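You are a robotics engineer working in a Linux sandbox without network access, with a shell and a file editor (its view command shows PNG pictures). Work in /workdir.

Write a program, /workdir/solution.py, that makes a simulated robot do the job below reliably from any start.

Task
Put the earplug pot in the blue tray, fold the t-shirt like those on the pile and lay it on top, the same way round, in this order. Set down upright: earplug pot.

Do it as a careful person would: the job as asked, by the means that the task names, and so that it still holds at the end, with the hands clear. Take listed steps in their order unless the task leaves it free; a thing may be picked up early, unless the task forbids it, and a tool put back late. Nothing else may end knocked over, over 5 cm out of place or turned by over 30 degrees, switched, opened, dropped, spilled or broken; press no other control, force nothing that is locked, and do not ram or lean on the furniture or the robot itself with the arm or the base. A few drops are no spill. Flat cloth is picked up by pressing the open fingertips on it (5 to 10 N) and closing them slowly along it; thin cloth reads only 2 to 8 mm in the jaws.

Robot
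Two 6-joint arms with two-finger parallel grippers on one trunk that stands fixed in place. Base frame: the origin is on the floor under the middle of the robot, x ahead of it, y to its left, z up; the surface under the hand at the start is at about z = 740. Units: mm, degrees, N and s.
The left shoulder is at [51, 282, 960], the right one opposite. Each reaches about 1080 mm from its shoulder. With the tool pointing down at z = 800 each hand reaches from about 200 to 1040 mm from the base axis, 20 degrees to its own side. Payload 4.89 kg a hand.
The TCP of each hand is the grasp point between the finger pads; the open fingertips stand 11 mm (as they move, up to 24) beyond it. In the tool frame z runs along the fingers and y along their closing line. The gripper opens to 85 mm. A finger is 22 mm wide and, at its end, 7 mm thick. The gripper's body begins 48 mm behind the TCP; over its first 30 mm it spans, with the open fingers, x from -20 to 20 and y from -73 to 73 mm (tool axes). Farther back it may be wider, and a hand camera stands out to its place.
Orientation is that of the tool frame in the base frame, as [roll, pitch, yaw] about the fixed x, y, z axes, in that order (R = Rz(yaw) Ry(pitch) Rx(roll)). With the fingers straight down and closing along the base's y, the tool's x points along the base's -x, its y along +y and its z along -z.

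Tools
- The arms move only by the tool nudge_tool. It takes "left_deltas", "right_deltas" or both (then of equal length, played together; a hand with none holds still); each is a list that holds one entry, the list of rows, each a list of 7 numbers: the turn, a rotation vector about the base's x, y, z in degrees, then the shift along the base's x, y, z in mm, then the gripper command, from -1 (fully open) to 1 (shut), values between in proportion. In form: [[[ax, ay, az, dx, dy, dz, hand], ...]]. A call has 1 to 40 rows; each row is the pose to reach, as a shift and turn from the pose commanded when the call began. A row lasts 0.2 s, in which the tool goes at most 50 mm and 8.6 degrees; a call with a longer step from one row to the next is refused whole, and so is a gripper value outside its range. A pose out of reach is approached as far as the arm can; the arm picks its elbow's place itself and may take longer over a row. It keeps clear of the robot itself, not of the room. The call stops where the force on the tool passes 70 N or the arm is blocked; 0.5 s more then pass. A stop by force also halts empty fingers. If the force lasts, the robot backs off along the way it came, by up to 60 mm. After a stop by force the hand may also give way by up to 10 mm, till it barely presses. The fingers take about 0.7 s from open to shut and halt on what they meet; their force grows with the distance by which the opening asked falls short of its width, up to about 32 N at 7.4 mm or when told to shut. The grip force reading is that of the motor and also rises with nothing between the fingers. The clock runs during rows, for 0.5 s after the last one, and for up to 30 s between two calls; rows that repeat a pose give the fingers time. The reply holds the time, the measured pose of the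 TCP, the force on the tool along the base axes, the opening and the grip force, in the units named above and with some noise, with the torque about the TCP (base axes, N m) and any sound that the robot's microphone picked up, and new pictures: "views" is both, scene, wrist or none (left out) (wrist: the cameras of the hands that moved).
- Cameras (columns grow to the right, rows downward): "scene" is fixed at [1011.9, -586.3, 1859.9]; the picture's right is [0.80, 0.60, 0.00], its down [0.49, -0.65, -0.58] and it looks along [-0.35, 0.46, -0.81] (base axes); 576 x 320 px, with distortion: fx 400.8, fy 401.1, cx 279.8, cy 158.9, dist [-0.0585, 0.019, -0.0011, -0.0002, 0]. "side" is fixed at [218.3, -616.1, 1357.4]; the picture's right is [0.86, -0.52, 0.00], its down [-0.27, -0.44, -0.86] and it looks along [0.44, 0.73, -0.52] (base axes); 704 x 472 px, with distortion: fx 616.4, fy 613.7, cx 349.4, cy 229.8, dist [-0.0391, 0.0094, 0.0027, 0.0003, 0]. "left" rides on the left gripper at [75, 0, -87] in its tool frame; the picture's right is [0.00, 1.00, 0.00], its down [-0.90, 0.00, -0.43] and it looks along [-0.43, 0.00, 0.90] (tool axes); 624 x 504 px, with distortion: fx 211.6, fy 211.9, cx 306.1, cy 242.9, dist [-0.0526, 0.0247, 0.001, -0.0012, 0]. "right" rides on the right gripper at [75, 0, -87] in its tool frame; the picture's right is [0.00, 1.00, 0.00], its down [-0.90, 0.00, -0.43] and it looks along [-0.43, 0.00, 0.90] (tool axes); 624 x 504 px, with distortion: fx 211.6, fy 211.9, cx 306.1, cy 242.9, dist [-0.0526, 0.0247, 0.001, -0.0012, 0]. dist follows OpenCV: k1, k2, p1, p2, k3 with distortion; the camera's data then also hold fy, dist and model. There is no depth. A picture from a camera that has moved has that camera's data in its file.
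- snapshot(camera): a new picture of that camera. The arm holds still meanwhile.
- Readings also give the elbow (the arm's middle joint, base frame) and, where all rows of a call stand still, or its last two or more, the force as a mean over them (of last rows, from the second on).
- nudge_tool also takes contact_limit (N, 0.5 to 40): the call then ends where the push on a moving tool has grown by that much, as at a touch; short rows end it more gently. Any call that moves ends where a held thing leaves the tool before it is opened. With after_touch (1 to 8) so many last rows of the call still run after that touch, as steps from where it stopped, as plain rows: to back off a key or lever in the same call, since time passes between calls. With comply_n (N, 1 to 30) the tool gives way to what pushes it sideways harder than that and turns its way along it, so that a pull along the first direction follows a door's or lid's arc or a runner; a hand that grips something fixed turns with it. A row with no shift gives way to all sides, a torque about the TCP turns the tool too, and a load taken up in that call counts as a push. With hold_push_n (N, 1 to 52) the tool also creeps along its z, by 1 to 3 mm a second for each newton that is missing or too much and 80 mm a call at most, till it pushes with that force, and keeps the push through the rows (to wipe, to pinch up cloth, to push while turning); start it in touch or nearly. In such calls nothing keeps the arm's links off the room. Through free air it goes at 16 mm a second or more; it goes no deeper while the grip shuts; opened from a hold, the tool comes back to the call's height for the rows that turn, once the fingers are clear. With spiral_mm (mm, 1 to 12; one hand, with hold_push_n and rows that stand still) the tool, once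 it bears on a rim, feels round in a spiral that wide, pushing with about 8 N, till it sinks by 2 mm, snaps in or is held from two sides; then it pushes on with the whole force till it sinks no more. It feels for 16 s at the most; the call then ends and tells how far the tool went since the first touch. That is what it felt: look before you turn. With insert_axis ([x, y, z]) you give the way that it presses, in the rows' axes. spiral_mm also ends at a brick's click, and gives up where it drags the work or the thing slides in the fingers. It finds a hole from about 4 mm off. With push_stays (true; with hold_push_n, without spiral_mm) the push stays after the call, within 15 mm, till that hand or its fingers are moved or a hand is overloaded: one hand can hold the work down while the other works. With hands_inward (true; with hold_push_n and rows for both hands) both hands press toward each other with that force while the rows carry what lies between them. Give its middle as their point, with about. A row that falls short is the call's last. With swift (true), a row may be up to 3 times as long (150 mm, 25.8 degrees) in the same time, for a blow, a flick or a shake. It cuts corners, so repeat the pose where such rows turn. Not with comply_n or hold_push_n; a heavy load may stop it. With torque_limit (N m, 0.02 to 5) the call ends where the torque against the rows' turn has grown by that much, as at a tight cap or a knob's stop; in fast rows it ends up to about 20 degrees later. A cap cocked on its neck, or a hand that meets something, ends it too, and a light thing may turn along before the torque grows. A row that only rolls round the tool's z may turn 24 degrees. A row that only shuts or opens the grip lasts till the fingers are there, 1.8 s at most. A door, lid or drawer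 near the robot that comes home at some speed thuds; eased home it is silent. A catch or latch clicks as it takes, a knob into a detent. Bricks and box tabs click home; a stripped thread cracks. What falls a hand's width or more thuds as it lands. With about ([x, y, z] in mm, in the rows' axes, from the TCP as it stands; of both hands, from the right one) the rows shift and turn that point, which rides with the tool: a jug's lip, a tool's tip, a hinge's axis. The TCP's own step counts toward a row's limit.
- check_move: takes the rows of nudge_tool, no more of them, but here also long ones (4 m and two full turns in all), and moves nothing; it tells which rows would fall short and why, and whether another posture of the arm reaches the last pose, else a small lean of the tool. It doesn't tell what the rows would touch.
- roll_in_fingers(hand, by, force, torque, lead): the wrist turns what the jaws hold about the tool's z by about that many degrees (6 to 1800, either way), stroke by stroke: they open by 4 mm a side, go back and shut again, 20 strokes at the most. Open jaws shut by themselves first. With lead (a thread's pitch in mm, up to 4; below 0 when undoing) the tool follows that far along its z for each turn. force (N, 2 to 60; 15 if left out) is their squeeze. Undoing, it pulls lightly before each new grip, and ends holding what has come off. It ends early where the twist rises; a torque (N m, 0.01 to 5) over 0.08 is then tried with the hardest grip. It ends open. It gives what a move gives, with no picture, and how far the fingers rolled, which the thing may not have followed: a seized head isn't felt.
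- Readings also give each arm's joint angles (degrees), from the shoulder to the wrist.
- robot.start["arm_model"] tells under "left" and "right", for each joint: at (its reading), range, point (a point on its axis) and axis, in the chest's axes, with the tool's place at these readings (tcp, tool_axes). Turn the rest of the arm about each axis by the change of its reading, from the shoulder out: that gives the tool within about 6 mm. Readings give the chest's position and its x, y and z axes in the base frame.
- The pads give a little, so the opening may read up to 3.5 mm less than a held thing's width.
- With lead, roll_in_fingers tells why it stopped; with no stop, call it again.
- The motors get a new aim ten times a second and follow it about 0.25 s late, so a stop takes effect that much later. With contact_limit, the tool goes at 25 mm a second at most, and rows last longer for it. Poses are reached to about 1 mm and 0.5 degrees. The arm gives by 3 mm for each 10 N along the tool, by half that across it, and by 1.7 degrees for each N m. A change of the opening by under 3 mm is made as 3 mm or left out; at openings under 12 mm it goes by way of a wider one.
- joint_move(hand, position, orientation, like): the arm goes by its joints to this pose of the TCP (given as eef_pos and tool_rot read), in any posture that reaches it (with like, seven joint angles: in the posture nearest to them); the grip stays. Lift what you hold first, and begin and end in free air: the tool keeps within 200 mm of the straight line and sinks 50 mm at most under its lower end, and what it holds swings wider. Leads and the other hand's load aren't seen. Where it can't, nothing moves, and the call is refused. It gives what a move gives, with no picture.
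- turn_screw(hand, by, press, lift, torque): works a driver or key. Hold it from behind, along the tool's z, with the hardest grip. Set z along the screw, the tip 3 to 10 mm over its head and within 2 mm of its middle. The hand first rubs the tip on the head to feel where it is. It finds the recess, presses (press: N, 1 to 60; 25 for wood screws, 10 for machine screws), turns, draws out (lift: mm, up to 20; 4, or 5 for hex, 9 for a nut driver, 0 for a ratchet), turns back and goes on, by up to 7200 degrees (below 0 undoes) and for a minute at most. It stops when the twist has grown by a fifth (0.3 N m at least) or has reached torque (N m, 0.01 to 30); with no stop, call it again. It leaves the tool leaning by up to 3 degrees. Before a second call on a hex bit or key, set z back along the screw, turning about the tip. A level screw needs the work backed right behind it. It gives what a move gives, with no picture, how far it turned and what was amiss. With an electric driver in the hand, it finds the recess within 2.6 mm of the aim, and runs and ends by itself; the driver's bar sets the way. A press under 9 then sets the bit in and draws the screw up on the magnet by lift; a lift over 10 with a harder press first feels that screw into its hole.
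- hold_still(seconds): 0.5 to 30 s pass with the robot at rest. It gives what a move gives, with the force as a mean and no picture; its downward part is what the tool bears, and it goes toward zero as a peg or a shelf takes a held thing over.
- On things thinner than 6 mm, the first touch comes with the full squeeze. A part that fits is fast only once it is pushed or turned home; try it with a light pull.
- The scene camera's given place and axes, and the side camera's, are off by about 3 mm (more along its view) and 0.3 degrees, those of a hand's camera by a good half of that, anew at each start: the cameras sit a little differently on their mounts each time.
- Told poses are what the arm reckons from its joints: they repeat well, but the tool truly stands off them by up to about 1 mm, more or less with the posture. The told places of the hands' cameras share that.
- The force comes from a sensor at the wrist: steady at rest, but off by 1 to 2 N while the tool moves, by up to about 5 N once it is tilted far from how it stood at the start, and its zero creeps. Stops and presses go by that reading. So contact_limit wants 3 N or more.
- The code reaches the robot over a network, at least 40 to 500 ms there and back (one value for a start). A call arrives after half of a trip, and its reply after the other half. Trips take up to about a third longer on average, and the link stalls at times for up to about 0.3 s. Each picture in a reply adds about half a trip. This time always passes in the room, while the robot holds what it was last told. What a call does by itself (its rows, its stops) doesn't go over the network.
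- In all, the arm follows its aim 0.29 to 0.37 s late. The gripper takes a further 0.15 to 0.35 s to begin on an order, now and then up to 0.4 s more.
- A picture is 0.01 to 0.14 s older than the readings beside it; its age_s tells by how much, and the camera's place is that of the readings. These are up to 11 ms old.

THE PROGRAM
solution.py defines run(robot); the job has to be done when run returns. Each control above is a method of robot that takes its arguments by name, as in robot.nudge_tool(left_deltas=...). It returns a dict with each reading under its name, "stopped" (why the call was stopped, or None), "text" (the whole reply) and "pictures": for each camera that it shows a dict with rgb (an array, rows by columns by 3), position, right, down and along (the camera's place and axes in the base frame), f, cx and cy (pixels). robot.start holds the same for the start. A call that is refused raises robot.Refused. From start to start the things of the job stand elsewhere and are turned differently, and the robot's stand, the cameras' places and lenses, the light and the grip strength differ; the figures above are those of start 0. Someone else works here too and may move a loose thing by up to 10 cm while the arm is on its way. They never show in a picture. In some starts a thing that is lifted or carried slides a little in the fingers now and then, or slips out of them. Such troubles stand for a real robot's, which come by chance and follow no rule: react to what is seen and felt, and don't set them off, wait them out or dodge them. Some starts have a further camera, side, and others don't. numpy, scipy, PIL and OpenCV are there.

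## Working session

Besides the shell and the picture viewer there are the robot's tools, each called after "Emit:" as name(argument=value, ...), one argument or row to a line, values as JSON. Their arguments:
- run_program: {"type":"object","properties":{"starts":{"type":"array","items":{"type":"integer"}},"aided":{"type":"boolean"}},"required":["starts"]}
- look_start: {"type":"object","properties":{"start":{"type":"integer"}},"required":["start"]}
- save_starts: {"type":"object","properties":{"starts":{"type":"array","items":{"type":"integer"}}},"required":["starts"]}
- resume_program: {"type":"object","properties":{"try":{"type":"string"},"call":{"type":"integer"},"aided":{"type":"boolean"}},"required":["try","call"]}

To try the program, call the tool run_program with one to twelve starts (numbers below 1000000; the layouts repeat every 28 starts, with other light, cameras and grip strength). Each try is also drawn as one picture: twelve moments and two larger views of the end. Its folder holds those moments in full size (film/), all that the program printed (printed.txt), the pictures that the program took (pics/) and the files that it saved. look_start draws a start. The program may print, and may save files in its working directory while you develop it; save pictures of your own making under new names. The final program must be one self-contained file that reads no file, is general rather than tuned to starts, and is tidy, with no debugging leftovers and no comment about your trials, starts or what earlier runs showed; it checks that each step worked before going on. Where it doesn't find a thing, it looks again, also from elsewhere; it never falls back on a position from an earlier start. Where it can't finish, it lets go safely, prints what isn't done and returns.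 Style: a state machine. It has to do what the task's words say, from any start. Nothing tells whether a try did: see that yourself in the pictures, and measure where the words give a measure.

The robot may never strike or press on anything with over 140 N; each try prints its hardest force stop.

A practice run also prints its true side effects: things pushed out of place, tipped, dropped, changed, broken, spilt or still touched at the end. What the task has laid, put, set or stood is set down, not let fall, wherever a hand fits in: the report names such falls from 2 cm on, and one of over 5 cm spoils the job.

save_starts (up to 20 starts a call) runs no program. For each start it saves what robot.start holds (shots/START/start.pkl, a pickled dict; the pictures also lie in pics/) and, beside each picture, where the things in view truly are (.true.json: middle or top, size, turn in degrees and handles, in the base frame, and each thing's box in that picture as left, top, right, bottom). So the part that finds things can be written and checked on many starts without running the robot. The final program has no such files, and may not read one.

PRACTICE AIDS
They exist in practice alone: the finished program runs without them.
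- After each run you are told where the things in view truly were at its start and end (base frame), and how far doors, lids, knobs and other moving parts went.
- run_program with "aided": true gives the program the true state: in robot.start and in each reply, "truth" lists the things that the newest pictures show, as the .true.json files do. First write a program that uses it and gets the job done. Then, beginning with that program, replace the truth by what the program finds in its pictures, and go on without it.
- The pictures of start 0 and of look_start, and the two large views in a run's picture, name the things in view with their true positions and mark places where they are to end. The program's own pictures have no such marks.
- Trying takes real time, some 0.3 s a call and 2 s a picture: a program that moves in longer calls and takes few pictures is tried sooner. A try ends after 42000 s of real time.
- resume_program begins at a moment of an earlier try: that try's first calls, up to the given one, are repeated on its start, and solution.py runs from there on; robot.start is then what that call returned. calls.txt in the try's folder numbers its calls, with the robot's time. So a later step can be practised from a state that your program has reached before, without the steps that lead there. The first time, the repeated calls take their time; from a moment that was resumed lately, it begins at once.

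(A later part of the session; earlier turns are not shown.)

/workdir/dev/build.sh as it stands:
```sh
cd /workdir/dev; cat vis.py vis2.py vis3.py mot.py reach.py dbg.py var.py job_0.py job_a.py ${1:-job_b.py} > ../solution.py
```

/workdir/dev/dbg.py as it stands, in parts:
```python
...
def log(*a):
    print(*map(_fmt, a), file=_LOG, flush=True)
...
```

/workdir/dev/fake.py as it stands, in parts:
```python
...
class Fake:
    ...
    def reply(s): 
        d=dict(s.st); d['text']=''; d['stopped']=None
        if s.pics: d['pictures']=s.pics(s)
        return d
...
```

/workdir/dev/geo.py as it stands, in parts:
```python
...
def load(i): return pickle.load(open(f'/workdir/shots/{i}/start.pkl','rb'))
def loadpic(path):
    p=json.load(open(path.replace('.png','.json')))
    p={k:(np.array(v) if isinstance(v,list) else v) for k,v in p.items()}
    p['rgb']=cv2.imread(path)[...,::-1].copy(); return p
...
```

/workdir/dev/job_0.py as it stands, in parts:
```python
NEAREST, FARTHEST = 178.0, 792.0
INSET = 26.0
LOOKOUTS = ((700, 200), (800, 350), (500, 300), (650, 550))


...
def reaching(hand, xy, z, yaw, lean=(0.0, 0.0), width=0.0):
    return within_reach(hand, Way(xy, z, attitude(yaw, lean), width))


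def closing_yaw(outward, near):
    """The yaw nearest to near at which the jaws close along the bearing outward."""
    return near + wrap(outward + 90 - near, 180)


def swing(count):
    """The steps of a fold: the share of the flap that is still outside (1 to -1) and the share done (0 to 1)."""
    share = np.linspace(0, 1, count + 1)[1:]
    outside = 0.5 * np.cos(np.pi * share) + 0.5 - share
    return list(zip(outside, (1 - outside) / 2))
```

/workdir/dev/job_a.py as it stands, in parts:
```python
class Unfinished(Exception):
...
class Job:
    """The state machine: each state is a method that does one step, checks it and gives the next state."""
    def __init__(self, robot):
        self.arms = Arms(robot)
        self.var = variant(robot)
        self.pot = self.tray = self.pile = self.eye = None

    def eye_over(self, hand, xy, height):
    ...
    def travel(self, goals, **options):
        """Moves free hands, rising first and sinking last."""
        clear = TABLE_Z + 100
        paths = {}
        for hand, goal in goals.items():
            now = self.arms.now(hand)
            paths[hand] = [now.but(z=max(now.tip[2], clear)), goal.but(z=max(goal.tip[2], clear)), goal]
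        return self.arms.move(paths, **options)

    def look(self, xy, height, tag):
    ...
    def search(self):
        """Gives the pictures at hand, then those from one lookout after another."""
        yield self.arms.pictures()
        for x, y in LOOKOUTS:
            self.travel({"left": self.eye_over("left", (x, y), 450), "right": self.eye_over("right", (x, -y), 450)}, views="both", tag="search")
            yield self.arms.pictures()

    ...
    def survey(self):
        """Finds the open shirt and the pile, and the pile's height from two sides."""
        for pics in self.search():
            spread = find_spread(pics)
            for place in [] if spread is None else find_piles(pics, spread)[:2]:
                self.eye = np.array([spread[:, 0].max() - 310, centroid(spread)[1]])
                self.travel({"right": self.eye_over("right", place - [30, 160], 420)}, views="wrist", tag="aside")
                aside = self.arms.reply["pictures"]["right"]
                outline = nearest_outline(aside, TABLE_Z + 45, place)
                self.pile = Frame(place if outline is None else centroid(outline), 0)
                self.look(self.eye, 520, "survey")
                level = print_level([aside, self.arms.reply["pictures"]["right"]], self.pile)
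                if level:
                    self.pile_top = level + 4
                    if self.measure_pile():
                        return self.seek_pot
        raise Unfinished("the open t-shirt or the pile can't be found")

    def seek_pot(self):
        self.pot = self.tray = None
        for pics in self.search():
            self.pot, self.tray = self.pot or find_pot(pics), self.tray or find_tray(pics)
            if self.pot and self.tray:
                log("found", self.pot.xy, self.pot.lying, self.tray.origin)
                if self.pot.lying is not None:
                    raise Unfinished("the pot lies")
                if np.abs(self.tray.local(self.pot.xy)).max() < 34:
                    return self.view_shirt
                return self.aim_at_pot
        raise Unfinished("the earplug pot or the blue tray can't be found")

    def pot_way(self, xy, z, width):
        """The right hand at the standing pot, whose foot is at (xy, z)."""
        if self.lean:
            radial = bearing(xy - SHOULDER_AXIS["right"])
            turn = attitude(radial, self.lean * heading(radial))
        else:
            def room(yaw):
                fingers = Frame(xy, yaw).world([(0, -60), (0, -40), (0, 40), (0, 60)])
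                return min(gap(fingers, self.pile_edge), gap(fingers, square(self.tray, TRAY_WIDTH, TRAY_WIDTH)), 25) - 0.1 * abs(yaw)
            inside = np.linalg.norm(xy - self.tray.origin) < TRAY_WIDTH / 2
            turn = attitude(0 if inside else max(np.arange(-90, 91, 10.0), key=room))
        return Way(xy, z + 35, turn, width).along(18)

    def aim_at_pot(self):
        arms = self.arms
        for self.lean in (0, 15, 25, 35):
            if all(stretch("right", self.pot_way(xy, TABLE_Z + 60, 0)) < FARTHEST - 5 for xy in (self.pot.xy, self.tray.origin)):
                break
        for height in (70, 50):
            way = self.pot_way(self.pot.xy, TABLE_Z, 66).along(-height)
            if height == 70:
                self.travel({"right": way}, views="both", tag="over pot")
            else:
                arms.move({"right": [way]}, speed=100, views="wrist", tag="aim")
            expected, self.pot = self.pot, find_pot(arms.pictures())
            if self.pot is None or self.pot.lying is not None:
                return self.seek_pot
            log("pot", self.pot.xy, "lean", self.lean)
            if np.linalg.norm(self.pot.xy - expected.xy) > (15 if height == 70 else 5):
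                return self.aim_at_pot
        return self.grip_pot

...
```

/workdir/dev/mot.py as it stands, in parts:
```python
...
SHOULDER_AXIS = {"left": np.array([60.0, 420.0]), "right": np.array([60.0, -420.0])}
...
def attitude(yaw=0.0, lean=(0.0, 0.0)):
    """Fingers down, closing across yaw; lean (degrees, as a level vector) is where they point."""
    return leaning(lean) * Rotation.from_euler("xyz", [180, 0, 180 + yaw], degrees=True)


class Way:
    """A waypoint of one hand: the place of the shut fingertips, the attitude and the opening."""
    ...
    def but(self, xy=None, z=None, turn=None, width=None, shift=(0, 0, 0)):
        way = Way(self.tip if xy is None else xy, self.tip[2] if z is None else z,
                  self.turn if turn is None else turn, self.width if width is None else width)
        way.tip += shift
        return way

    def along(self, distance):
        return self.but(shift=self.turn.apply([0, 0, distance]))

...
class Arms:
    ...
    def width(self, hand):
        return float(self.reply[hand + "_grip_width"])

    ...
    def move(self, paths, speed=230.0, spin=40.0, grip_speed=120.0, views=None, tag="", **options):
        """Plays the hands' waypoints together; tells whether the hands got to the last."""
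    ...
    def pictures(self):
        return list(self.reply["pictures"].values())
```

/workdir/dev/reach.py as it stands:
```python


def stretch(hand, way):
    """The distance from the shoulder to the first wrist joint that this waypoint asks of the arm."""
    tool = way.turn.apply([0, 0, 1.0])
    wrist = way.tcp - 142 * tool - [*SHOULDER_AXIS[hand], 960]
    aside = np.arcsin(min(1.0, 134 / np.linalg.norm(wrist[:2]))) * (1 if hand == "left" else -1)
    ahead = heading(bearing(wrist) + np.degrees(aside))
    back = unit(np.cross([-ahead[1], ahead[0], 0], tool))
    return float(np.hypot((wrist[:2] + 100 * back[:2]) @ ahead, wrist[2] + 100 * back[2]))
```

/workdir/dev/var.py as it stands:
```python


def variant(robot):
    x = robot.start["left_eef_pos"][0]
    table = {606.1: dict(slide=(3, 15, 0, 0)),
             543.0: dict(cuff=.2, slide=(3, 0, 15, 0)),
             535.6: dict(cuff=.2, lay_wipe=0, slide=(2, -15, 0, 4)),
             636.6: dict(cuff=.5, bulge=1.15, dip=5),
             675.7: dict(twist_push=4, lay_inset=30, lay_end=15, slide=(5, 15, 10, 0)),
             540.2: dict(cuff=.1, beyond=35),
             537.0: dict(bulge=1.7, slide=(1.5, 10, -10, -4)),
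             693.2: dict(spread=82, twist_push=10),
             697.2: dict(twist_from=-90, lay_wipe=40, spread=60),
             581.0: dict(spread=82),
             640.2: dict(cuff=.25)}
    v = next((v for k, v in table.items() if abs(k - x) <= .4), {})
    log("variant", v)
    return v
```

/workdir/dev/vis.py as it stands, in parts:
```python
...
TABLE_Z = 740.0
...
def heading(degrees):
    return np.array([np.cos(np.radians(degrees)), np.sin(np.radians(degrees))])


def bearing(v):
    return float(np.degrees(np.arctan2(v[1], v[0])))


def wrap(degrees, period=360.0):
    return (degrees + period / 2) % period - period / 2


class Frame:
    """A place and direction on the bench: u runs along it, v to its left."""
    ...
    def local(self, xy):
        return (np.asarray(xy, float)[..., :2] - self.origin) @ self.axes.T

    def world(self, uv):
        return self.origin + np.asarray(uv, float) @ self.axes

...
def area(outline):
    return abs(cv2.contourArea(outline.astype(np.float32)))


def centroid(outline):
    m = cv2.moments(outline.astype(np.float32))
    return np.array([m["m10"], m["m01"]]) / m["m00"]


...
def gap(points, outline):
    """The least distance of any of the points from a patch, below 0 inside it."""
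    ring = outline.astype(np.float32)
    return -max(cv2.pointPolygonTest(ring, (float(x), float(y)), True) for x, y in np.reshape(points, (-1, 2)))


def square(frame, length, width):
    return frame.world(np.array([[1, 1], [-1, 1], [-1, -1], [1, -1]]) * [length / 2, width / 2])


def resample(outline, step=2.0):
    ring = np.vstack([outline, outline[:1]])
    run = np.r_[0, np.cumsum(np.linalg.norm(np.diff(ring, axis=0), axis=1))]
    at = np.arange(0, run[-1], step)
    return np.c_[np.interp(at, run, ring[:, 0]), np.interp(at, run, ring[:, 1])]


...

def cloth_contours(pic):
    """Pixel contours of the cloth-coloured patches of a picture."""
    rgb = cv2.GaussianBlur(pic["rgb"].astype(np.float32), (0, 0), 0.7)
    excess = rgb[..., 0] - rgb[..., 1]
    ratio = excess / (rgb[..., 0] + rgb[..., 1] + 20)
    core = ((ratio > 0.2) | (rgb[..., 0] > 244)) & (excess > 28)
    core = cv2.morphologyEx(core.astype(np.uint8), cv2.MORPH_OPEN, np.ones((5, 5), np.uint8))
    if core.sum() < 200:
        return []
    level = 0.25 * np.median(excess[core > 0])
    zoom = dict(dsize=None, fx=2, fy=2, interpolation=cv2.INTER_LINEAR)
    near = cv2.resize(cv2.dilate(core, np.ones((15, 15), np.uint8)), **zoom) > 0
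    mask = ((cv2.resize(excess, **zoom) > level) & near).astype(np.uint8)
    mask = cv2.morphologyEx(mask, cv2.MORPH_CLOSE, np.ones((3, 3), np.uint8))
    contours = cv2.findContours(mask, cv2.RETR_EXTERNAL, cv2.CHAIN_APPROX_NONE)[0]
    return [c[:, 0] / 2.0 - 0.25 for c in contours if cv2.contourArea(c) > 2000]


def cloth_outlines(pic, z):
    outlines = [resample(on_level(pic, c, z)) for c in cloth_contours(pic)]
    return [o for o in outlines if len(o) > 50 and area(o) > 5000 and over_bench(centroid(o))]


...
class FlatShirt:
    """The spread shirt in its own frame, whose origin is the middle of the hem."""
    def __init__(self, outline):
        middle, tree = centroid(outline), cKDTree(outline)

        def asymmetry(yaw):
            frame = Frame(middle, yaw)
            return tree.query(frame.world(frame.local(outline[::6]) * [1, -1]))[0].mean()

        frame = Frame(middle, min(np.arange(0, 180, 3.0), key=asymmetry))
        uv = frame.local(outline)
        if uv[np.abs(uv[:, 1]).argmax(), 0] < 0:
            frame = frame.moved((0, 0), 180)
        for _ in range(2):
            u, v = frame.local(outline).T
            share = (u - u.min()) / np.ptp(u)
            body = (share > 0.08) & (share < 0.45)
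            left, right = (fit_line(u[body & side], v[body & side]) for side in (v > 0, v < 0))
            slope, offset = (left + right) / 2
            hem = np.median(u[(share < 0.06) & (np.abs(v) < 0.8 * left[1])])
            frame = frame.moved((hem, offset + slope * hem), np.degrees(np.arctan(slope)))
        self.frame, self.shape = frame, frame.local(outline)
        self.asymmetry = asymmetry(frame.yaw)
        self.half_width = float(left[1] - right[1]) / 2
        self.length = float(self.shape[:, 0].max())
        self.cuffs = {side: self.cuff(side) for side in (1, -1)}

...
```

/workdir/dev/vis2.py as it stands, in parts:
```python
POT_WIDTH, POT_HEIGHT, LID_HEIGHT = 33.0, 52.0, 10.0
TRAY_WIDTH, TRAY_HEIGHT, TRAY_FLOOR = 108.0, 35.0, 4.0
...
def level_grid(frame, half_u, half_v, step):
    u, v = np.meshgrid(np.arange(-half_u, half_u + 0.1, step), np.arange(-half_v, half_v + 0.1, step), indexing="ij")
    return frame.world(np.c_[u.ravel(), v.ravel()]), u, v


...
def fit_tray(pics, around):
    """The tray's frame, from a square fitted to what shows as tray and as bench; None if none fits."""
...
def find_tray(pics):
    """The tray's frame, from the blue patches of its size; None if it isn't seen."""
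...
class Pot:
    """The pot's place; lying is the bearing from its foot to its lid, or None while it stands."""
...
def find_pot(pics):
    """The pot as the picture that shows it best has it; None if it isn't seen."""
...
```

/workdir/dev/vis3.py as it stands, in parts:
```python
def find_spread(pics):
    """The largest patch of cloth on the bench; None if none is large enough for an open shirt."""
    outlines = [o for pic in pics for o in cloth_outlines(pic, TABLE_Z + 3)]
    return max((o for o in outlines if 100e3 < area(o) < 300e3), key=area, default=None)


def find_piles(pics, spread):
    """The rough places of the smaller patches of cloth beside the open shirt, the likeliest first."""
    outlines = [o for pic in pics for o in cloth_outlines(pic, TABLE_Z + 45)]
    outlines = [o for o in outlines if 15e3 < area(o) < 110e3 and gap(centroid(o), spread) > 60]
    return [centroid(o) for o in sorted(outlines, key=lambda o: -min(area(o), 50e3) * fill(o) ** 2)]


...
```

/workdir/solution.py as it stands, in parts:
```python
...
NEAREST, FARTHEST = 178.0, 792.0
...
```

View /workdir/dev/o.png

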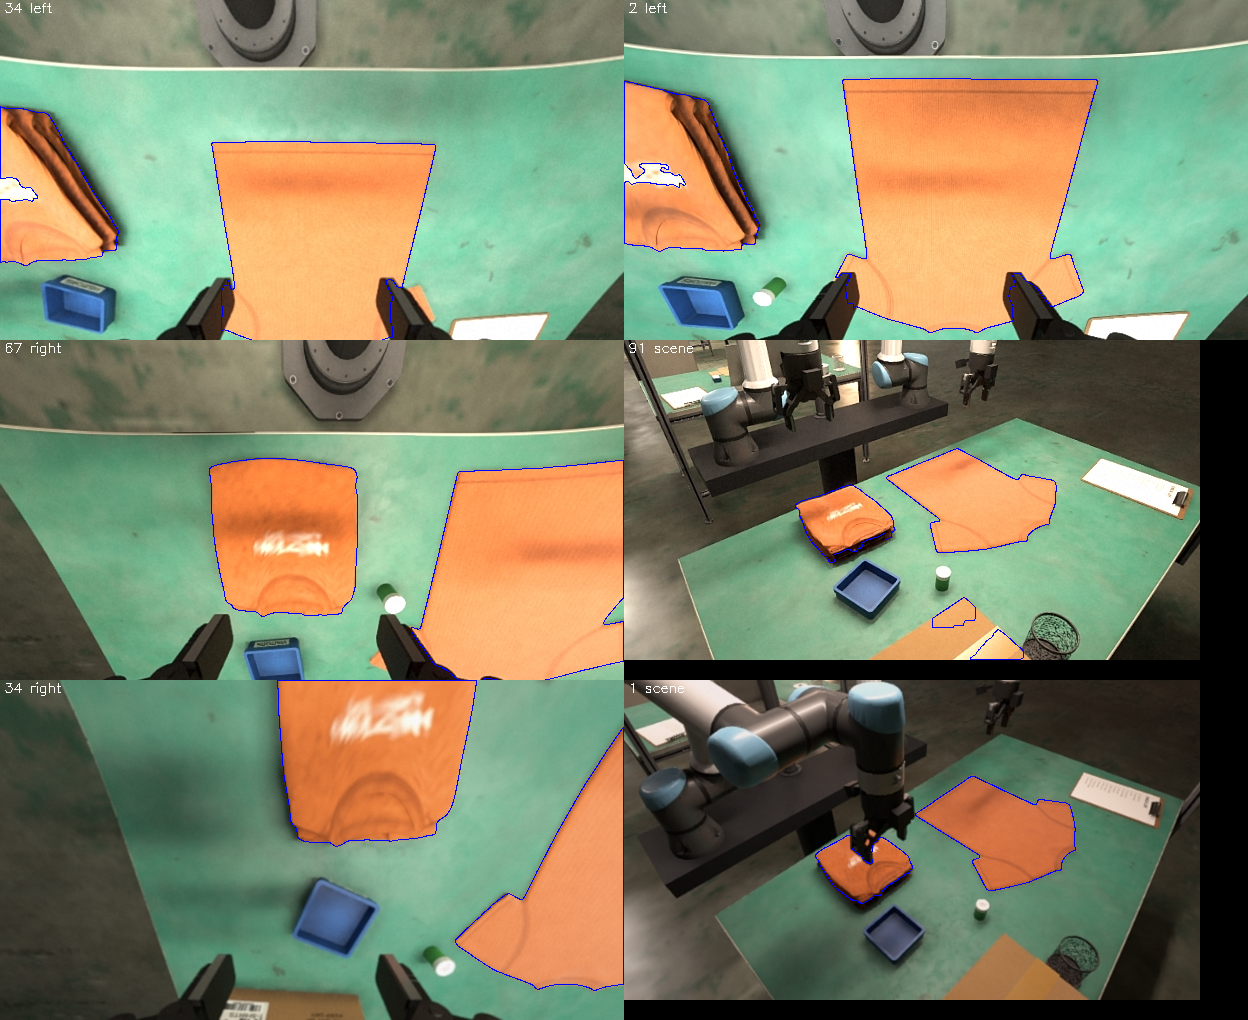

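```bash
cd /workdir/dev; python3 - <<'E'
s=open('vis.py').read()
a=s.index("def cloth_contours"); b=s.index("def cloth_outlines")
s=s[:a]+'''def cloth_contours(pic):
    """Pixel contours of the reddish patches that are largely of the cloth's full colour, or too bright to tell."""
    rgb = cv2.GaussianBlur(pic["rgb"].astype(np.float32), (0, 0), 0.7)
    excess = rgb[..., 0] - rgb[..., 1]
    ratio = excess / (rgb[..., 0] + rgb[..., 1] + 20)
    reddish = cv2.morphologyEx(((ratio > 0.06) & (excess > 25)).astype(np.uint8), cv2.MORPH_OPEN, np.ones((5, 5), np.uint8))
    labels = cv2.connectedComponents(reddish)[1]
    full = (reddish > 0) & ((ratio > 0.2) | (rgb[..., 0] > 244))
    core = (np.bincount(labels.ravel(), full.ravel()) > 0.4 * np.bincount(labels.ravel()))[labels]
    if core.sum() < 200:
        return []
    level = 0.25 * np.median(excess[core])
    zoom = dict(dsize=None, fx=2, fy=2, interpolation=cv2.INTER_LINEAR)
    near = cv2.resize(cv2.dilate(core.astype(np.uint8), np.ones((15, 15), np.uint8)), **zoom) > 0
    mask = ((cv2.resize(excess, **zoom) > level) & near).astype(np.uint8)
    mask = cv2.morphologyEx(mask, cv2.MORPH_CLOSE, np.ones((3, 3), np.uint8))
    contours = cv2.findContours(mask, cv2.RETR_EXTERNAL, cv2.CHAIN_APPROX_NONE)[0]
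    return [c[:, 0] / 2.0 - 0.25 for c in contours if cv2.contourArea(c) > 2000]


'''+s[b:]
open('vis.py','w').write(s)
E
cat > t_all.py <<'E'
import glob,json,time,sys,os
from geo import *
exec(open('vis.py').read()+open('vis2.py').read()+open('vis3.py').read())
ids=sorted(int(d) for d in os.listdir('/workdir/shots'))
for i in ids:
    T={}
    for f in glob.glob(f'/workdir/shots/{i}/pics/*.true.json'):
        for t in json.load(open(f))['things']:
            if t['name']!='folded t-shirt' or t['centre'][2]>785: T[t['name']]=t
    P=load(i)['pictures']; pics=[P[c] for c in ('scene','left','right')]
    c=np.array(T['folded t-shirt']['centre'][:2]); sp=find_spread(pics); bad=[]
    if sp is None: print(i,'no spread'); continue
    e=np.linalg.norm(centroid(sp)-T['small t-shirt']['centre'][:2])
    if e>25: bad+=['shirt',round(e),round(area(sp)/1e3)]
    pl=find_piles(pics,sp)
    if not pl or np.linalg.norm(pl[0]-c)>45: bad+=['pile',[np.round(q-c) for q in pl]]
    for cam in ('scene','left','right'):
        q=find_pot([P[cam]])
        if q is not None and (np.linalg.norm(q.xy-T['earplug pot']['centre'][:2])>14 or q.lying is not None): bad+=['pot',cam,np.round(q.xy-T['earplug pot']['centre'][:2]),q.lying]
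    if find_pot(pics) is None: bad+=['no pot']
    tr=find_tray(pics)
    if tr is None or np.linalg.norm(tr.origin-T['tray']['top'][:2])>12: bad+=['tray',tr and np.round(tr.origin-T['tray']['top'][:2])]
    if bad: print(i,*bad)
E
python3 t_all.py
```

```text
12 shirt 42 180
32 shirt 25 177
34 pot scene [  7. -19.] None
38 pot scene [ -3. -21.] None
39 pot scene [-9. 12.] None
63 shirt 26 171
84 shirt 44 150
```

```bash
cd /workdir/dev; cp job_a.py job_a_v1.py; cp job_b.py job_b_v1.py; python3 - <<'E'
s=open('job_a.py').read()
a=s.index("    def seek_pot(self):")
s=s[:a]+'''    def seek_pot(self):
        """Finds pot and tray; that step is done once the pot stands in the tray."""
        self.pot = self.tray = None
        for pics in self.search():
            self.pot, self.tray = self.pot or find_pot(pics), self.tray or find_tray(pics)
            if self.pot and self.tray:
                log("found", self.pot.xy, self.pot.lying, self.tray.origin)
                self.done[POT] = self.pot.lying is None and self.in_tray(self.pot.xy)
                if not self.done[POT]:
                    return self.aim_at_pot
                return None if self.done[LAY] else self.view_shirt
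        raise Unfinished("the earplug pot or the blue tray can't be found")

    def in_tray(self, xy):
        return np.abs(self.tray.local(xy)).max() < TRAY_WIDTH / 2 - 14

    def room(self, points):
        """How far the points keep from pile and tray."""
        return min(gap(points, self.pile_edge), gap(points, square(self.tray, TRAY_WIDTH, TRAY_WIDTH)))

    def standing_grip(self, xy, foot, width):
        """The right hand at a standing pot, leaning only as much as its reach asks."""
        if self.lean:
            radial = bearing(xy - SHOULDER_AXIS["right"])
            turn = attitude(radial, self.lean * heading(radial))
        else:
            def merit(yaw):
                return min(self.room(Frame(xy, yaw).world([(0, -60), (0, -40), (0, 40), (0, 60)])), 25) - 0.1 * abs(yaw)
            turn = attitude(0 if self.in_tray(xy) else max(np.arange(-90, 91, 10.0), key=merit))
        return Way(xy, foot + 35, turn, width).along(18)

    def free_place(self):
        """Where and how the pot has to lie for the hand to have the reach and the room to stand it up."""
        def cost(pot):
            hand = Frame(pot.xy, pot.lying).world([(u, 0) for u in (-220, -110, 0, 120)])
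            far = max(stretch("right", aslant(pot, lean)) for lean in (30, -60))
            return max(0, far - 770) + max(0, 90 - self.room(hand)) + 0.3 * max(gap(xy, self.spread) for xy in hand[:3])

        spots = level_grid(Frame(centroid(self.spread) - [60, 160], 0), 80, 120, 40)[0]
        return min((Pot(xy, bearing(SHOULDER_AXIS["right"] - xy) + aside) for xy in spots for aside in (0, 25, 50, 65)), key=cost)

    def pot_ways(self):
        """Where the right hand grips the pot; for a lying one also where it sets it down, nearer to upright."""
        pot = self.pot
        if pot.lying is None:
            self.lean = next((lean for lean in (0, 15, 25) if all(
                np.linalg.norm(xy - SHOULDER_AXIS["right"]) < 888 + 2.7 * lean for xy in (pot.xy, self.tray.origin))), 35)
            return self.standing_grip(pot.xy, TABLE_Z, 66), None
        place = self.free_place()
        turn = np.clip(wrap(place.lying - pot.lying), -120, 120)
        if np.linalg.norm(pot.xy - place.xy) < 50 and abs(turn) < 25:
            return aslant(pot, 30), aslant(place, -60)
        xy, yaw, floor = pot.xy, closing_yaw(pot.lying + 90, 20 - turn / 2), TABLE_Z
        if self.in_tray(xy):
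            corners = self.tray.local(square(Frame(xy, yaw), 22, 66))
            beyond = corners - np.clip(corners, 10 - TRAY_WIDTH / 2, TRAY_WIDTH / 2 - 10)
            xy, floor = xy - (beyond.max(0) + beyond.min(0)) @ self.tray.axes, floor + TRAY_FLOOR
        grip = reaching("right", xy, floor + 7, yaw, width=52)
        return grip, grip.but(xy=place.xy, z=TABLE_Z + 7, turn=Rotation.from_euler("z", turn, degrees=True) * grip.turn)

    def aim_at_pot(self):
        """Comes down to the pot in two steps, looking after each whether it is still there."""
        arms = self.arms
        for height, slack in ((70, 15), (50, 5)):
            way = self.pot_ways()[0].along(-height)
            if height == 70:
                self.travel({"right": way}, views="both", tag="over pot")
            else:
                arms.move({"right": [way]}, speed=100, views="wrist", tag="aim")
            expected, self.pot = self.pot, find_pot(arms.pictures())
            if self.pot is None:
                return self.seek_pot
            log("pot", self.pot.xy, self.pot.lying, "lean", self.lean)
            if np.linalg.norm(self.pot.xy - expected.xy) > slack or (self.pot.lying is None) != (expected.lying is None):
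                return self.aim_at_pot
        return self.grip_pot

    def grip_pot(self):
        way, self.goal = self.pot_ways()
        if self.arms.move({"right": [way]}, speed=25, contact_limit=6, tag="round pot"):
            self.arms.move({"right": [way.but(width=POT_GRIP)] * 3}, grip_speed=60, tag="grip")
            if self.holds_pot():
                return self.right_pot if self.goal else self.carry_pot
        return self.leave_pot

    def holds_pot(self):
        return abs(self.arms.width("right") - POT_WIDTH) < 3.5

    def carrying_height(self, xy):
        """How high the pot's underside has to be on its way to xy."""
        return 12 + (TABLE_Z + TRAY_HEIGHT if gap(np.linspace(self.pot.xy, xy, 12), self.pile_edge) > 35 else self.pile_top)

    def right_pot(self):
        """Takes the lying pot to the free place, or turns it upright there."""
        now, self.goal = self.arms.now("right"), self.goal.but(width=POT_GRIP)
        lift = (0, 0, self.carrying_height(self.goal.tip[:2]) - TABLE_Z)
        path = [now.but(shift=lift), self.goal.but(shift=lift)]
        return self.set_pot if self.arms.move({"right": path}, speed=150, tag="right") or self.holds_pot() else self.leave_pot

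    def carry_pot(self):
        """Brings the pot over the tray, looking whether that is still there."""
        arms, foot = self.arms, self.carrying_height(self.tray.origin)
        path = [arms.now("right").but(shift=(0, 0, foot - TABLE_Z))]
        for _ in range(5):
            path.append(self.standing_grip(self.tray.origin, foot, POT_GRIP))
            if not (arms.move({"right": path}, speed=150, views="both", tag="over tray") and self.holds_pot()):
                break
            path, seen = [], fit_tray(arms.pictures(), self.tray.origin) or find_tray(arms.pictures())
            log("tray", seen and seen.origin)
            if seen:
                moved, self.tray = np.linalg.norm(seen.origin - self.tray.origin), seen
                if moved < 10:
                    break
        self.goal = self.standing_grip(self.tray.origin, TABLE_Z + TRAY_FLOOR, POT_GRIP)
        return self.set_pot if self.holds_pot() else self.leave_pot

    def set_pot(self):
        """Lowers the pot till it is felt to rest."""
        self.arms.move({"right": [self.goal.but(shift=(0, 0, TRAY_HEIGHT + 4))]}, speed=100, tag="aim")
        self.arms.move({"right": [self.goal.but(shift=(0, 0, -12))]}, speed=25, contact_limit=4, tag="set")
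        return self.leave_pot

    def leave_pot(self):
        now = self.arms.now("right")
        now = now.but(width=max(now.width, POT_WIDTH + 13))
        self.arms.move({"right": [now] * 4 + [now.along(-75)]}, speed=120, grip_speed=50, views="both", tag="let go")
        return self.seek_pot

'''
s=s.replace("""        self.pot = self.tray = self.pile = self.eye = None
""","""        self.done = dict.fromkeys((POT, FOLD, LAY), False)
        self.lean, self.doubted, self.lay_offset, self.lays = 0, None, np.zeros(2), 0
""")
s=s.replace("""            spread = find_spread(pics)
            for place in [] if spread is None else find_piles(pics, spread)[:2]:
""","""            spread = self.spread = find_spread(pics)
            for place in [] if spread is None else find_piles(pics, spread)[:2]:
""")
s=s.replace("""        clear = TABLE_Z + 100
        paths = {}
        for hand, goal in goals.items():
            now = self.arms.now(hand)
            paths[hand] = [now.but(z=max(now.tip[2], clear)), goal.but(z=max(goal.tip[2], clear)), goal]
        return self.arms.move(paths, **options)
""","""        for _ in range(2):
            paths = {hand: [way.but(z=max(way.tip[2], TABLE_Z + 100)) for way in (self.arms.now(hand), goal)] + [goal]
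                     for hand, goal in goals.items()}
            if self.arms.move(paths, **options) or "left the tool" not in str(self.arms.reply["stopped"]):
                break
""")
open('job_a.py','w').write(s)
s=open('job_0.py').read()
s=s.replace("INSET = 26.0\n","INSET = 26.0\nPOT_GRIP = POT_WIDTH - 6\n")
s=s.replace("LOOKOUTS =",'POT, FOLD, LAY = "putting the earplug pot in the blue tray", "folding the t-shirt", "laying the t-shirt neatly on the pile"\nLOOKOUTS =')
s=s.replace("def swing(count):",'''def aslant(pot, lean):
    """The hand at a lying pot, leaning away from the lid; at a lean of 90 degrees less the pot stands."""
    yaw, middle = pot.lying + 180, (POT_WIDTH if lean > 0 else POT_HEIGHT) / 2
    return Way(pot.xy, TABLE_Z + middle, attitude(yaw, lean * heading(yaw)), 56).along(9)


def swing(count):''')
open('job_0.py','w').write(s)
E
cat job_p.py; python3 - <<'E'
import re
exec(open('/workdir/dev/vis.py').read()+open('/workdir/dev/mot.py').read()+open('/workdir/dev/reach.py').read())
for lean in (0,15,25,35):
    R=max(R for R in range(700,1100) if stretch('right',Way((60+R,-420),740+95,attitude(0,(lean,0)),0).along(18))<787)
    w=Way((60+R,-420),740+35,attitude(0,(lean,0)),0).along(18); print(lean,R,max(R for R in range(700,1100) if stretch('right',Way((60+R,-420),740+35,attitude(0,(lean,0)),0).along(18))<787))
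E
grep -h "^pot" ../runs/00[78]*/log.txt | awk '{print $NF}' | sort | uniq -c
```

```text
    def view_shirt(self):
        return None


def run(robot):
    job = Job(robot)
    state, n = job.survey, 0
    try:
        while state and n < 25:
            log("==", state.__name__); n += 1
            state = state()
    except Unfinished as why:
        print(why)
0 896 896
15 932 929
25 949 945
35 962 955
     42 0
      8 15
```

```bash
cd /workdir/dev; python3 - <<'E'
s=open('job_a.py').read()
s=s.replace("""            self.lean = next((lean for lean in (0, 15, 25) if all(
                np.linalg.norm(xy - SHOULDER_AXIS["right"]) < 888 + 2.7 * lean for xy in (pot.xy, self.tray.origin))), 35)
""","""            for self.lean in (0, 15, 25, 35):
                ways = (self.standing_grip(xy, TABLE_Z, 0) for xy in (pot.xy, self.tray.origin))
                if all(stretch("right", way) < FARTHEST - 5 for way in ways):
                    break
""")
open('job_a.py','w').write(s)
E
cat > job_p.py <<'E'
    def view_shirt(self):
        return None

    def tip_over(self):
        """dev: lays the pot down on purpose"""
        arms = self.arms
        mode, yaw = self.var["tip"]
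        self.seek_pot(); self.aim_at_pot()
        if self.grip_pot() != self.carry_pot:
            return self.seek_pot
        xy = self.tray.origin if mode == "tray" else self.pot.xy
        high = 105 if mode == "tray" else 75
        now = arms.now("right")
        radial = bearing(xy - SHOULDER_AXIS["right"])
        way = reaching("right", xy, TABLE_Z + high - 25, radial + yaw, heading(radial + yaw) * -50 if abs(yaw) > 50 else heading(radial + yaw + 90) * 50, POT_GRIP)
        arms.move({"right": [now.but(z=TABLE_Z + 90), way]}, tag="tip")
        arms.move({"right": [way.but(width=60)] * 4 + [way.but(width=60).along(-80)]}, tag="drop", views="both")
        return self.seek_pot


def run(robot):
    job = Job(robot)
    state, n = job.survey, 0
    try:
        state = state()
        if "tip" in job.var:
            state = job.tip_over
        while state and n < 30:
            log("==", state.__name__); n += 1
            state = state()
    except Unfinished as why:
        print(why)
E
cat > mkvar.py <<'E'
# writes var.py from a table {start: variant}
import pickle
def make(table):
    rows={}
    for k,v in table.items():
        s=pickle.load(open(f'/workdir/shots/{k}/start.pkl','rb'))
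        rows[(round(float(s['left_eef_pos'][0]),1),round(float(s['right_eef_pos'][1]),1),round(float(s['pictures']['scene']['f']),1))]=v
    assert len(rows)==len(table)
    open('/workdir/dev/var.py','w').write(f'''

def variant(robot):
    key = np.array([robot.start["left_eef_pos"][0], robot.start["right_eef_pos"][1], robot.start["pictures"]["scene"]["f"]])
    table = {rows!r}
    v = next((v for k, v in table.items() if np.abs(key - k).max() <= .5), {{}})
    log("variant", v)
    return v
''')
E
python3 -c "
import mkvar
mkvar.make({28:dict(tip=('bench',90)),29:dict(tip=('bench',-90)),30:dict(tip=('tray',90)),31:dict(tip=('bench',0)),32:dict(tip=('tray',-90)),34:dict(tip=('bench',70)),35:dict(tip=('tray',0)),37:dict(tip=('bench',-70))})"; cat var.py | cut -c1-250; sh build.sh job_p.py; cat sim.py | head -70; cat fake.py
```

```text
def variant(robot):
    key = np.array([robot.start["left_eef_pos"][0], robot.start["right_eef_pos"][1], robot.start["pictures"]["scene"]["f"]])
    table = {(574.9, -193.9, 278.8): {'tip': ('bench', 90)}, (530.4, -137.2, 307.1): {'tip': ('bench', -90)}, (533.1, -319.1, 386.8): {'tip': ('tray', 90)}, (524.2, -179.3, 417.7): {'tip': ('bench', 0)}, (558.8, -215.5, 417.7): {'tip': ('tray', -90)}
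    v = next((v for k, v in table.items() if np.abs(key - k).max() <= .5), {})
    log("variant", v)
    return v
"""Crude picture-making stand-in: draws flat polygons for the things, so the whole program can be dry-run."""
import sys,json,glob,numpy as np,cv2,fake,time
from scipy.spatial.transform import Rotation as R
m=fake.load()
import geo
i=int(sys.argv[1]); T={}
for f in glob.glob(f'/workdir/shots/{i}/pics/*.true.json'):
    for t in json.load(open(f))['things']:
        if t['name']!='folded t-shirt' or t['centre'][2]>785: T[t['name']]=t
ref=m.FlatShirt(max(m.cloth_outlines(geo.loadpic('/workdir/runs/003_start13/pics/001_left.png'),742.5),key=m.area)).shape
c=np.array(T['small t-shirt']['own_corners'])[:,:2]; fr0=m.Frame((c[0]+c[1])/2,m.bearing(c[1]-c[0])-90)
pilepic=geo.load(0)['pictures']['right']; pile0=m.Frame((497,-256),6)
W=dict(pot=np.array(T['earplug pot']['centre'][:2]),shirt=fr0.world(ref),z=742.5)
def poly(im,p,xy,z,col):
    xy=m.resample(np.asarray(xy,float),4); P=np.c_[xy,np.full(len(xy),z)]
    d=(P-p['position'])@m.camera_axes(p).T; ok=(d[:,2]>20)&(np.hypot(d[:,0],d[:,1])<2.2*d[:,2])
    if ok.sum()>2: cv2.fillPoly(im,[np.round(m.to_pixels(p,P[ok])*8).astype(np.int32)],col,cv2.LINE_AA,3)
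def draw(p):
    im=np.zeros_like(p['rgb']); im[:]=(60,62,60); poly(im,p,[(fr0.origin[0]-35,-800),(1300,-800),(1300,800),(fr0.origin[0]-35,800)],740,(80,140,105)) if p['position'][2]<1300 and 0 else im.__setitem__(slice(None),(80,140,105))
    tr=m.Frame(T['tray']['top'],T['tray']['yaw']); pl=m.Frame(T['folded t-shirt']['centre'],T['folded t-shirt']['yaw']+90)
    if W['z']<790: poly(im,p,W['shirt'],W['z'],(230,115,55))
    for z in range(740,776,5): poly(im,p,m.square(tr,108,108),z,(40,70,140))
    poly(im,p,m.square(pl,238,212),788,(225,110,50)); poly(im,p,m.square(pl,30,100),798,(250,230,220))
    a=np.radians(np.arange(-90,91,10)); poly(im,p,pl.world(np.c_[105-62*np.cos(a),62*np.sin(a)]),802,(180,85,35))
    circ=W['pot']+17*np.array([m.heading(a) for a in range(0,360,15)])
    dz=4 if np.linalg.norm(W['pot']-tr.origin)<40 else 0
    for z in range(740,793,2): poly(im,p,circ,z+dz,(50,110,40) if z<782 else (240,240,235))
    if W['z']>790: poly(im,p,W['shirt'],W['z'],(230,115,55))
    return im
def pics(s):
    out={}
    for c,p in s.start['pictures'].items():
        p=dict(p)
        if c in m.HANDS:
            r=R.from_euler('xyz',s.st[c+'_tool_rot'],degrees=True)
            p.update(position=np.array(s.st[c+'_eef_pos'])+r.apply([75,0,-87]),right=r.apply([0,1,0]),down=r.apply([-.903,0,-.4297]),along=r.apply([-.4297,0,.903]))
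        p['rgb']=draw(p); out[c]=p
    return out
rob=fake.Fake(i,pics)
J=m.Job
def hook(name,fn):
    if not hasattr(J,name): return
    old=getattr(J,name)
    def new(self,*a,**k):
        r=old(self,*a,**k); fn(self,*a); return r
    new.__name__=name; setattr(J,name,new)
def side(j,*a):
    s=j.side
    W['uv']=np.c_[W.get('uv',ref)[:,0],(np.minimum if s>0 else np.maximum)(W.get('uv',ref)[:,1],s*106)]; W['shirt']=j.shirt.frame.world(W['uv'])
hook('fold_side',side)
hook('grip_pot',lambda j:W.update(pot=np.array([2000.,0])))
old_nudge=rob.nudge_tool
def nudge(**k):
    r=old_nudge(**k)
    if k.get('contact_limit') and W['pot'][0]>1500: W['pot']=np.array(rob.st['right_eef_pos'][:2])
    if 'right_deltas' in k and abs(r['right_grip_width']-27)<1: r['right_grip_width']=33
    return r
rob.nudge_tool=nudge
hook('fold_half',lambda j:W.update(shirt=m.square(j.pack,243,212),z=752))
old_see=J.see_pack
def see(j,tag): W.update(shirt=m.square(j.pack,243,212),z=752); old_see(j,tag)
J.see_pack=see
hook('lay_pack',lambda j:W.update(shirt=m.square(j.pile,243,212),z=815))
t0=time.process_time(); m.run(rob); print('calls',rob.n,'time',round(rob.st['time']),'cpu',round(time.process_time()-t0,1))
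"""Kinematic stand-in for the robot, to catch coding errors and row limits before a slow try."""
import sys,importlib.util,numpy as np,pickle
from scipy.spatial.transform import Rotation as R
class Fake:
    class Refused(Exception): pass
    def __init__(s,i,pics=None):
        s.start=pickle.load(open(f'/workdir/shots/{i}/start.pkl','rb')); s.st=dict(s.start); s.pics=pics; s.n=0
    def reply(s): 
        d=dict(s.st); d['text']=''; d['stopped']=None
        if s.pics: d['pictures']=s.pics(s)
        return d
    def nudge_tool(s,views=None,**k):
        n=None; s.n+=1
        for h in ('left','right'):
            if h+'_deltas' not in k: continue
            rows=np.array(k[h+'_deltas'][0]); assert 1<=len(rows)<=40 and rows.shape[1]==7; assert n in (None,len(rows)); n=len(rows)
            f=3 if k.get('swift') else 1
            prev=np.zeros(7)
            for r in rows:
                assert np.linalg.norm(r[3:6]-prev[3:6])<=50*f,('step',r,prev)
                assert np.degrees((R.from_rotvec(r[:3],degrees=True)*R.from_rotvec(prev[:3],degrees=True).inv()).magnitude())<=8.6*f,'turn'
                prev=r
            s.st[h+'_eef_pos']=list(np.round(np.array(s.st[h+'_eef_pos'])+r[3:6],1))
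            s.st[h+'_tool_rot']=list((R.from_rotvec(r[:3],degrees=True)*R.from_euler('xyz',s.st[h+'_tool_rot'],degrees=True)).as_euler('xyz',degrees=True))
            s.st[h+'_grip_width']=round(max(3.5,(1-r[6])*42.5),1); s.st[h+'_grasp_force']=21 if r[6]>.95 else 0
        s.st['time']+=n*.2+.8
        return s.reply()
    def snapshot(s,camera): s.st['time']+=.3; return s.reply()
    def hold_still(s,seconds): s.st['time']+=seconds; return s.reply()
    def check_move(s,**k): return s.reply()
def load(path='/workdir/solution.py'):
    sp=importlib.util.spec_from_file_location('sol',path); m=importlib.util.module_from_spec(sp); sp.loader.exec_module(m); return m
if __name__=='__main__':
    load().run(Fake(int(sys.argv[1])))
```

```bash
cd /workdir/dev; python3 - <<'E'
import glob,json,collections
D=collections.defaultdict(dict)
for f in glob.glob('/workdir/shots/*/pics/*.true.json'):
    k=int(f.split('/')[3])%28
    for t in json.load(open(f))['things']:
        if t['name'] not in('earplug pot','tray','small t-shirt','folded t-shirt','blue tray'): D[k][t['name']]=(t.get('centre'),t.get('size'))
for k in sorted(D): print(k,{n:([int(x) for x in c],[int(x) for x in s]) for n,(c,s) in D[k].items()})
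E
python3 -c "
import mkvar
mkvar.make({28:dict(tip=('bench',-90)),29:dict(tip=('bench',90)),30:dict(tip=('tray',90)),31:dict(tip=('bench',0)),32:dict(tip=('tray',90)),34:dict(tip=('bench',70)),35:dict(tip=('tray',-90)),37:dict(tip=('bench',-70))})"; sh build.sh job_p.py; python3 - <<'E'
import sys; sys.path.insert(0,'/workdir/dev')
import fake,numpy as np,time,json,glob
m=fake.load(); import geo
for i in (0,1,4,7,8,9,10):
    T={}
    for f in glob.glob(f'/workdir/shots/{i}/pics/*.true.json'):
        for t in json.load(open(f))['things']:
            if t['name']!='folded t-shirt' or t['centre'][2]>785: T[t['name']]=t
    j=m.Job(fake.Fake(i)); j.spread=m.find_spread(j.arms.pictures()); j.tray=m.Frame(T['tray']['top'],T['tray']['yaw'])
    j.pile_edge=m.square(m.Frame(T['folded t-shirt']['centre'],T['folded t-shirt']['yaw']+90),252,224)
    t=time.process_time(); p=j.free_place(); hand=m.Frame(p.xy,p.lying).world([(u, 0) for u in (-220, -110, 0, 120)])
    print(i,p.xy.round(),round(p.lying),[round(m.stretch('right',m.aslant(p,l))) for l in (30,-60)],round(j.room(hand)),[round(m.gap(x,j.spread)) for x in hand],round(time.process_time()-t,2))
E
```

```text
0 {'carton': ([1000, -350, 810], [300, 200, 140])}
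1 {'carton': ([1000, -250, 810], [300, 200, 140])}
3 {'carton': ([1050, -400, 810], [300, 200, 140])}
4 {'carton': ([1050, -300, 810], [300, 200, 140])}
6 {'carton': ([1050, -400, 810], [300, 200, 140])}
12 {'carton': ([1050, -350, 810], [300, 200, 140])}
0 [432. 136.] -124 [502, 744] 193 [-115, -158, -71, 23] 0.03
1 [536. 204.] -62 [648, 761] 102 [-9, -63, -20, 84] 0.03
4 [573. 204.] -64 [671, 784] 98 [-33, -81, -97, 8] 0.03
7 [548.  49.] -136 [509, 752] 142 [-107, -177, -97, -11] 0.03
8 [603. 139.] -69 [643, 756] 81 [-33, -71, -22, 89] 0.03
9 [491. 162.] -77 [572, 740] 131 [-93, -126, -58, 55] 0.03
10 [541.  88.] -133 [532, 774] 233 [-101, -175, -106, -12] 0.03
```

```bash
cd /workdir/dev; sed -i 's/return Way(pot.xy, TABLE_Z + middle, attitude/return Way(pot.xy, TABLE_Z + 3 + middle, attitude/' job_0.py; sed -i 's/grip = reaching("right", xy, floor + 7, yaw, width=52)/grip = reaching("right", xy, floor + 8, yaw, width=52)/; s/grip.but(xy=place.xy, z=TABLE_Z + 7,/grip.but(xy=place.xy, z=TABLE_Z + 9,/' job_a.py; sh build.sh job_p.py; python3 sim.py 0 2>&1 | tail -3
```

```text
    p=json.load(open(path.replace('.png','.json')))
                ~~~~^^^^^^^^^^^^^^^^^^^^^^^^^^^^^^
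FileNotFoundError: [Errno 2] No such file or directory: '/workdir/runs/003_start13/pics/001_left.json'
```

```bash
cd /workdir/dev; python3 - <<'E'
s=open('sim.py').read()
s=s.replace("ref=m.FlatShirt(max(m.cloth_outlines(geo.loadpic('/workdir/runs/003_start13/pics/001_left.png'),742.5),key=m.area)).shape",
"h=np.array([(0,181),(290,181),(279,217),(375,277),(450,150),(475,85),(494,60),(484,30)],float); ref=m.resample(np.vstack([h,h[::-1]*[1,-1]]))")
open('sim.py','w').write(s)
E
python3 sim.py 0 2>&1 | tail -3; grep -c . log.txt
```

```text
    old_see=J.see_pack
            ^^^^^^^^^^
AttributeError: type object 'Job' has no attribute 'see_pack'
0
```

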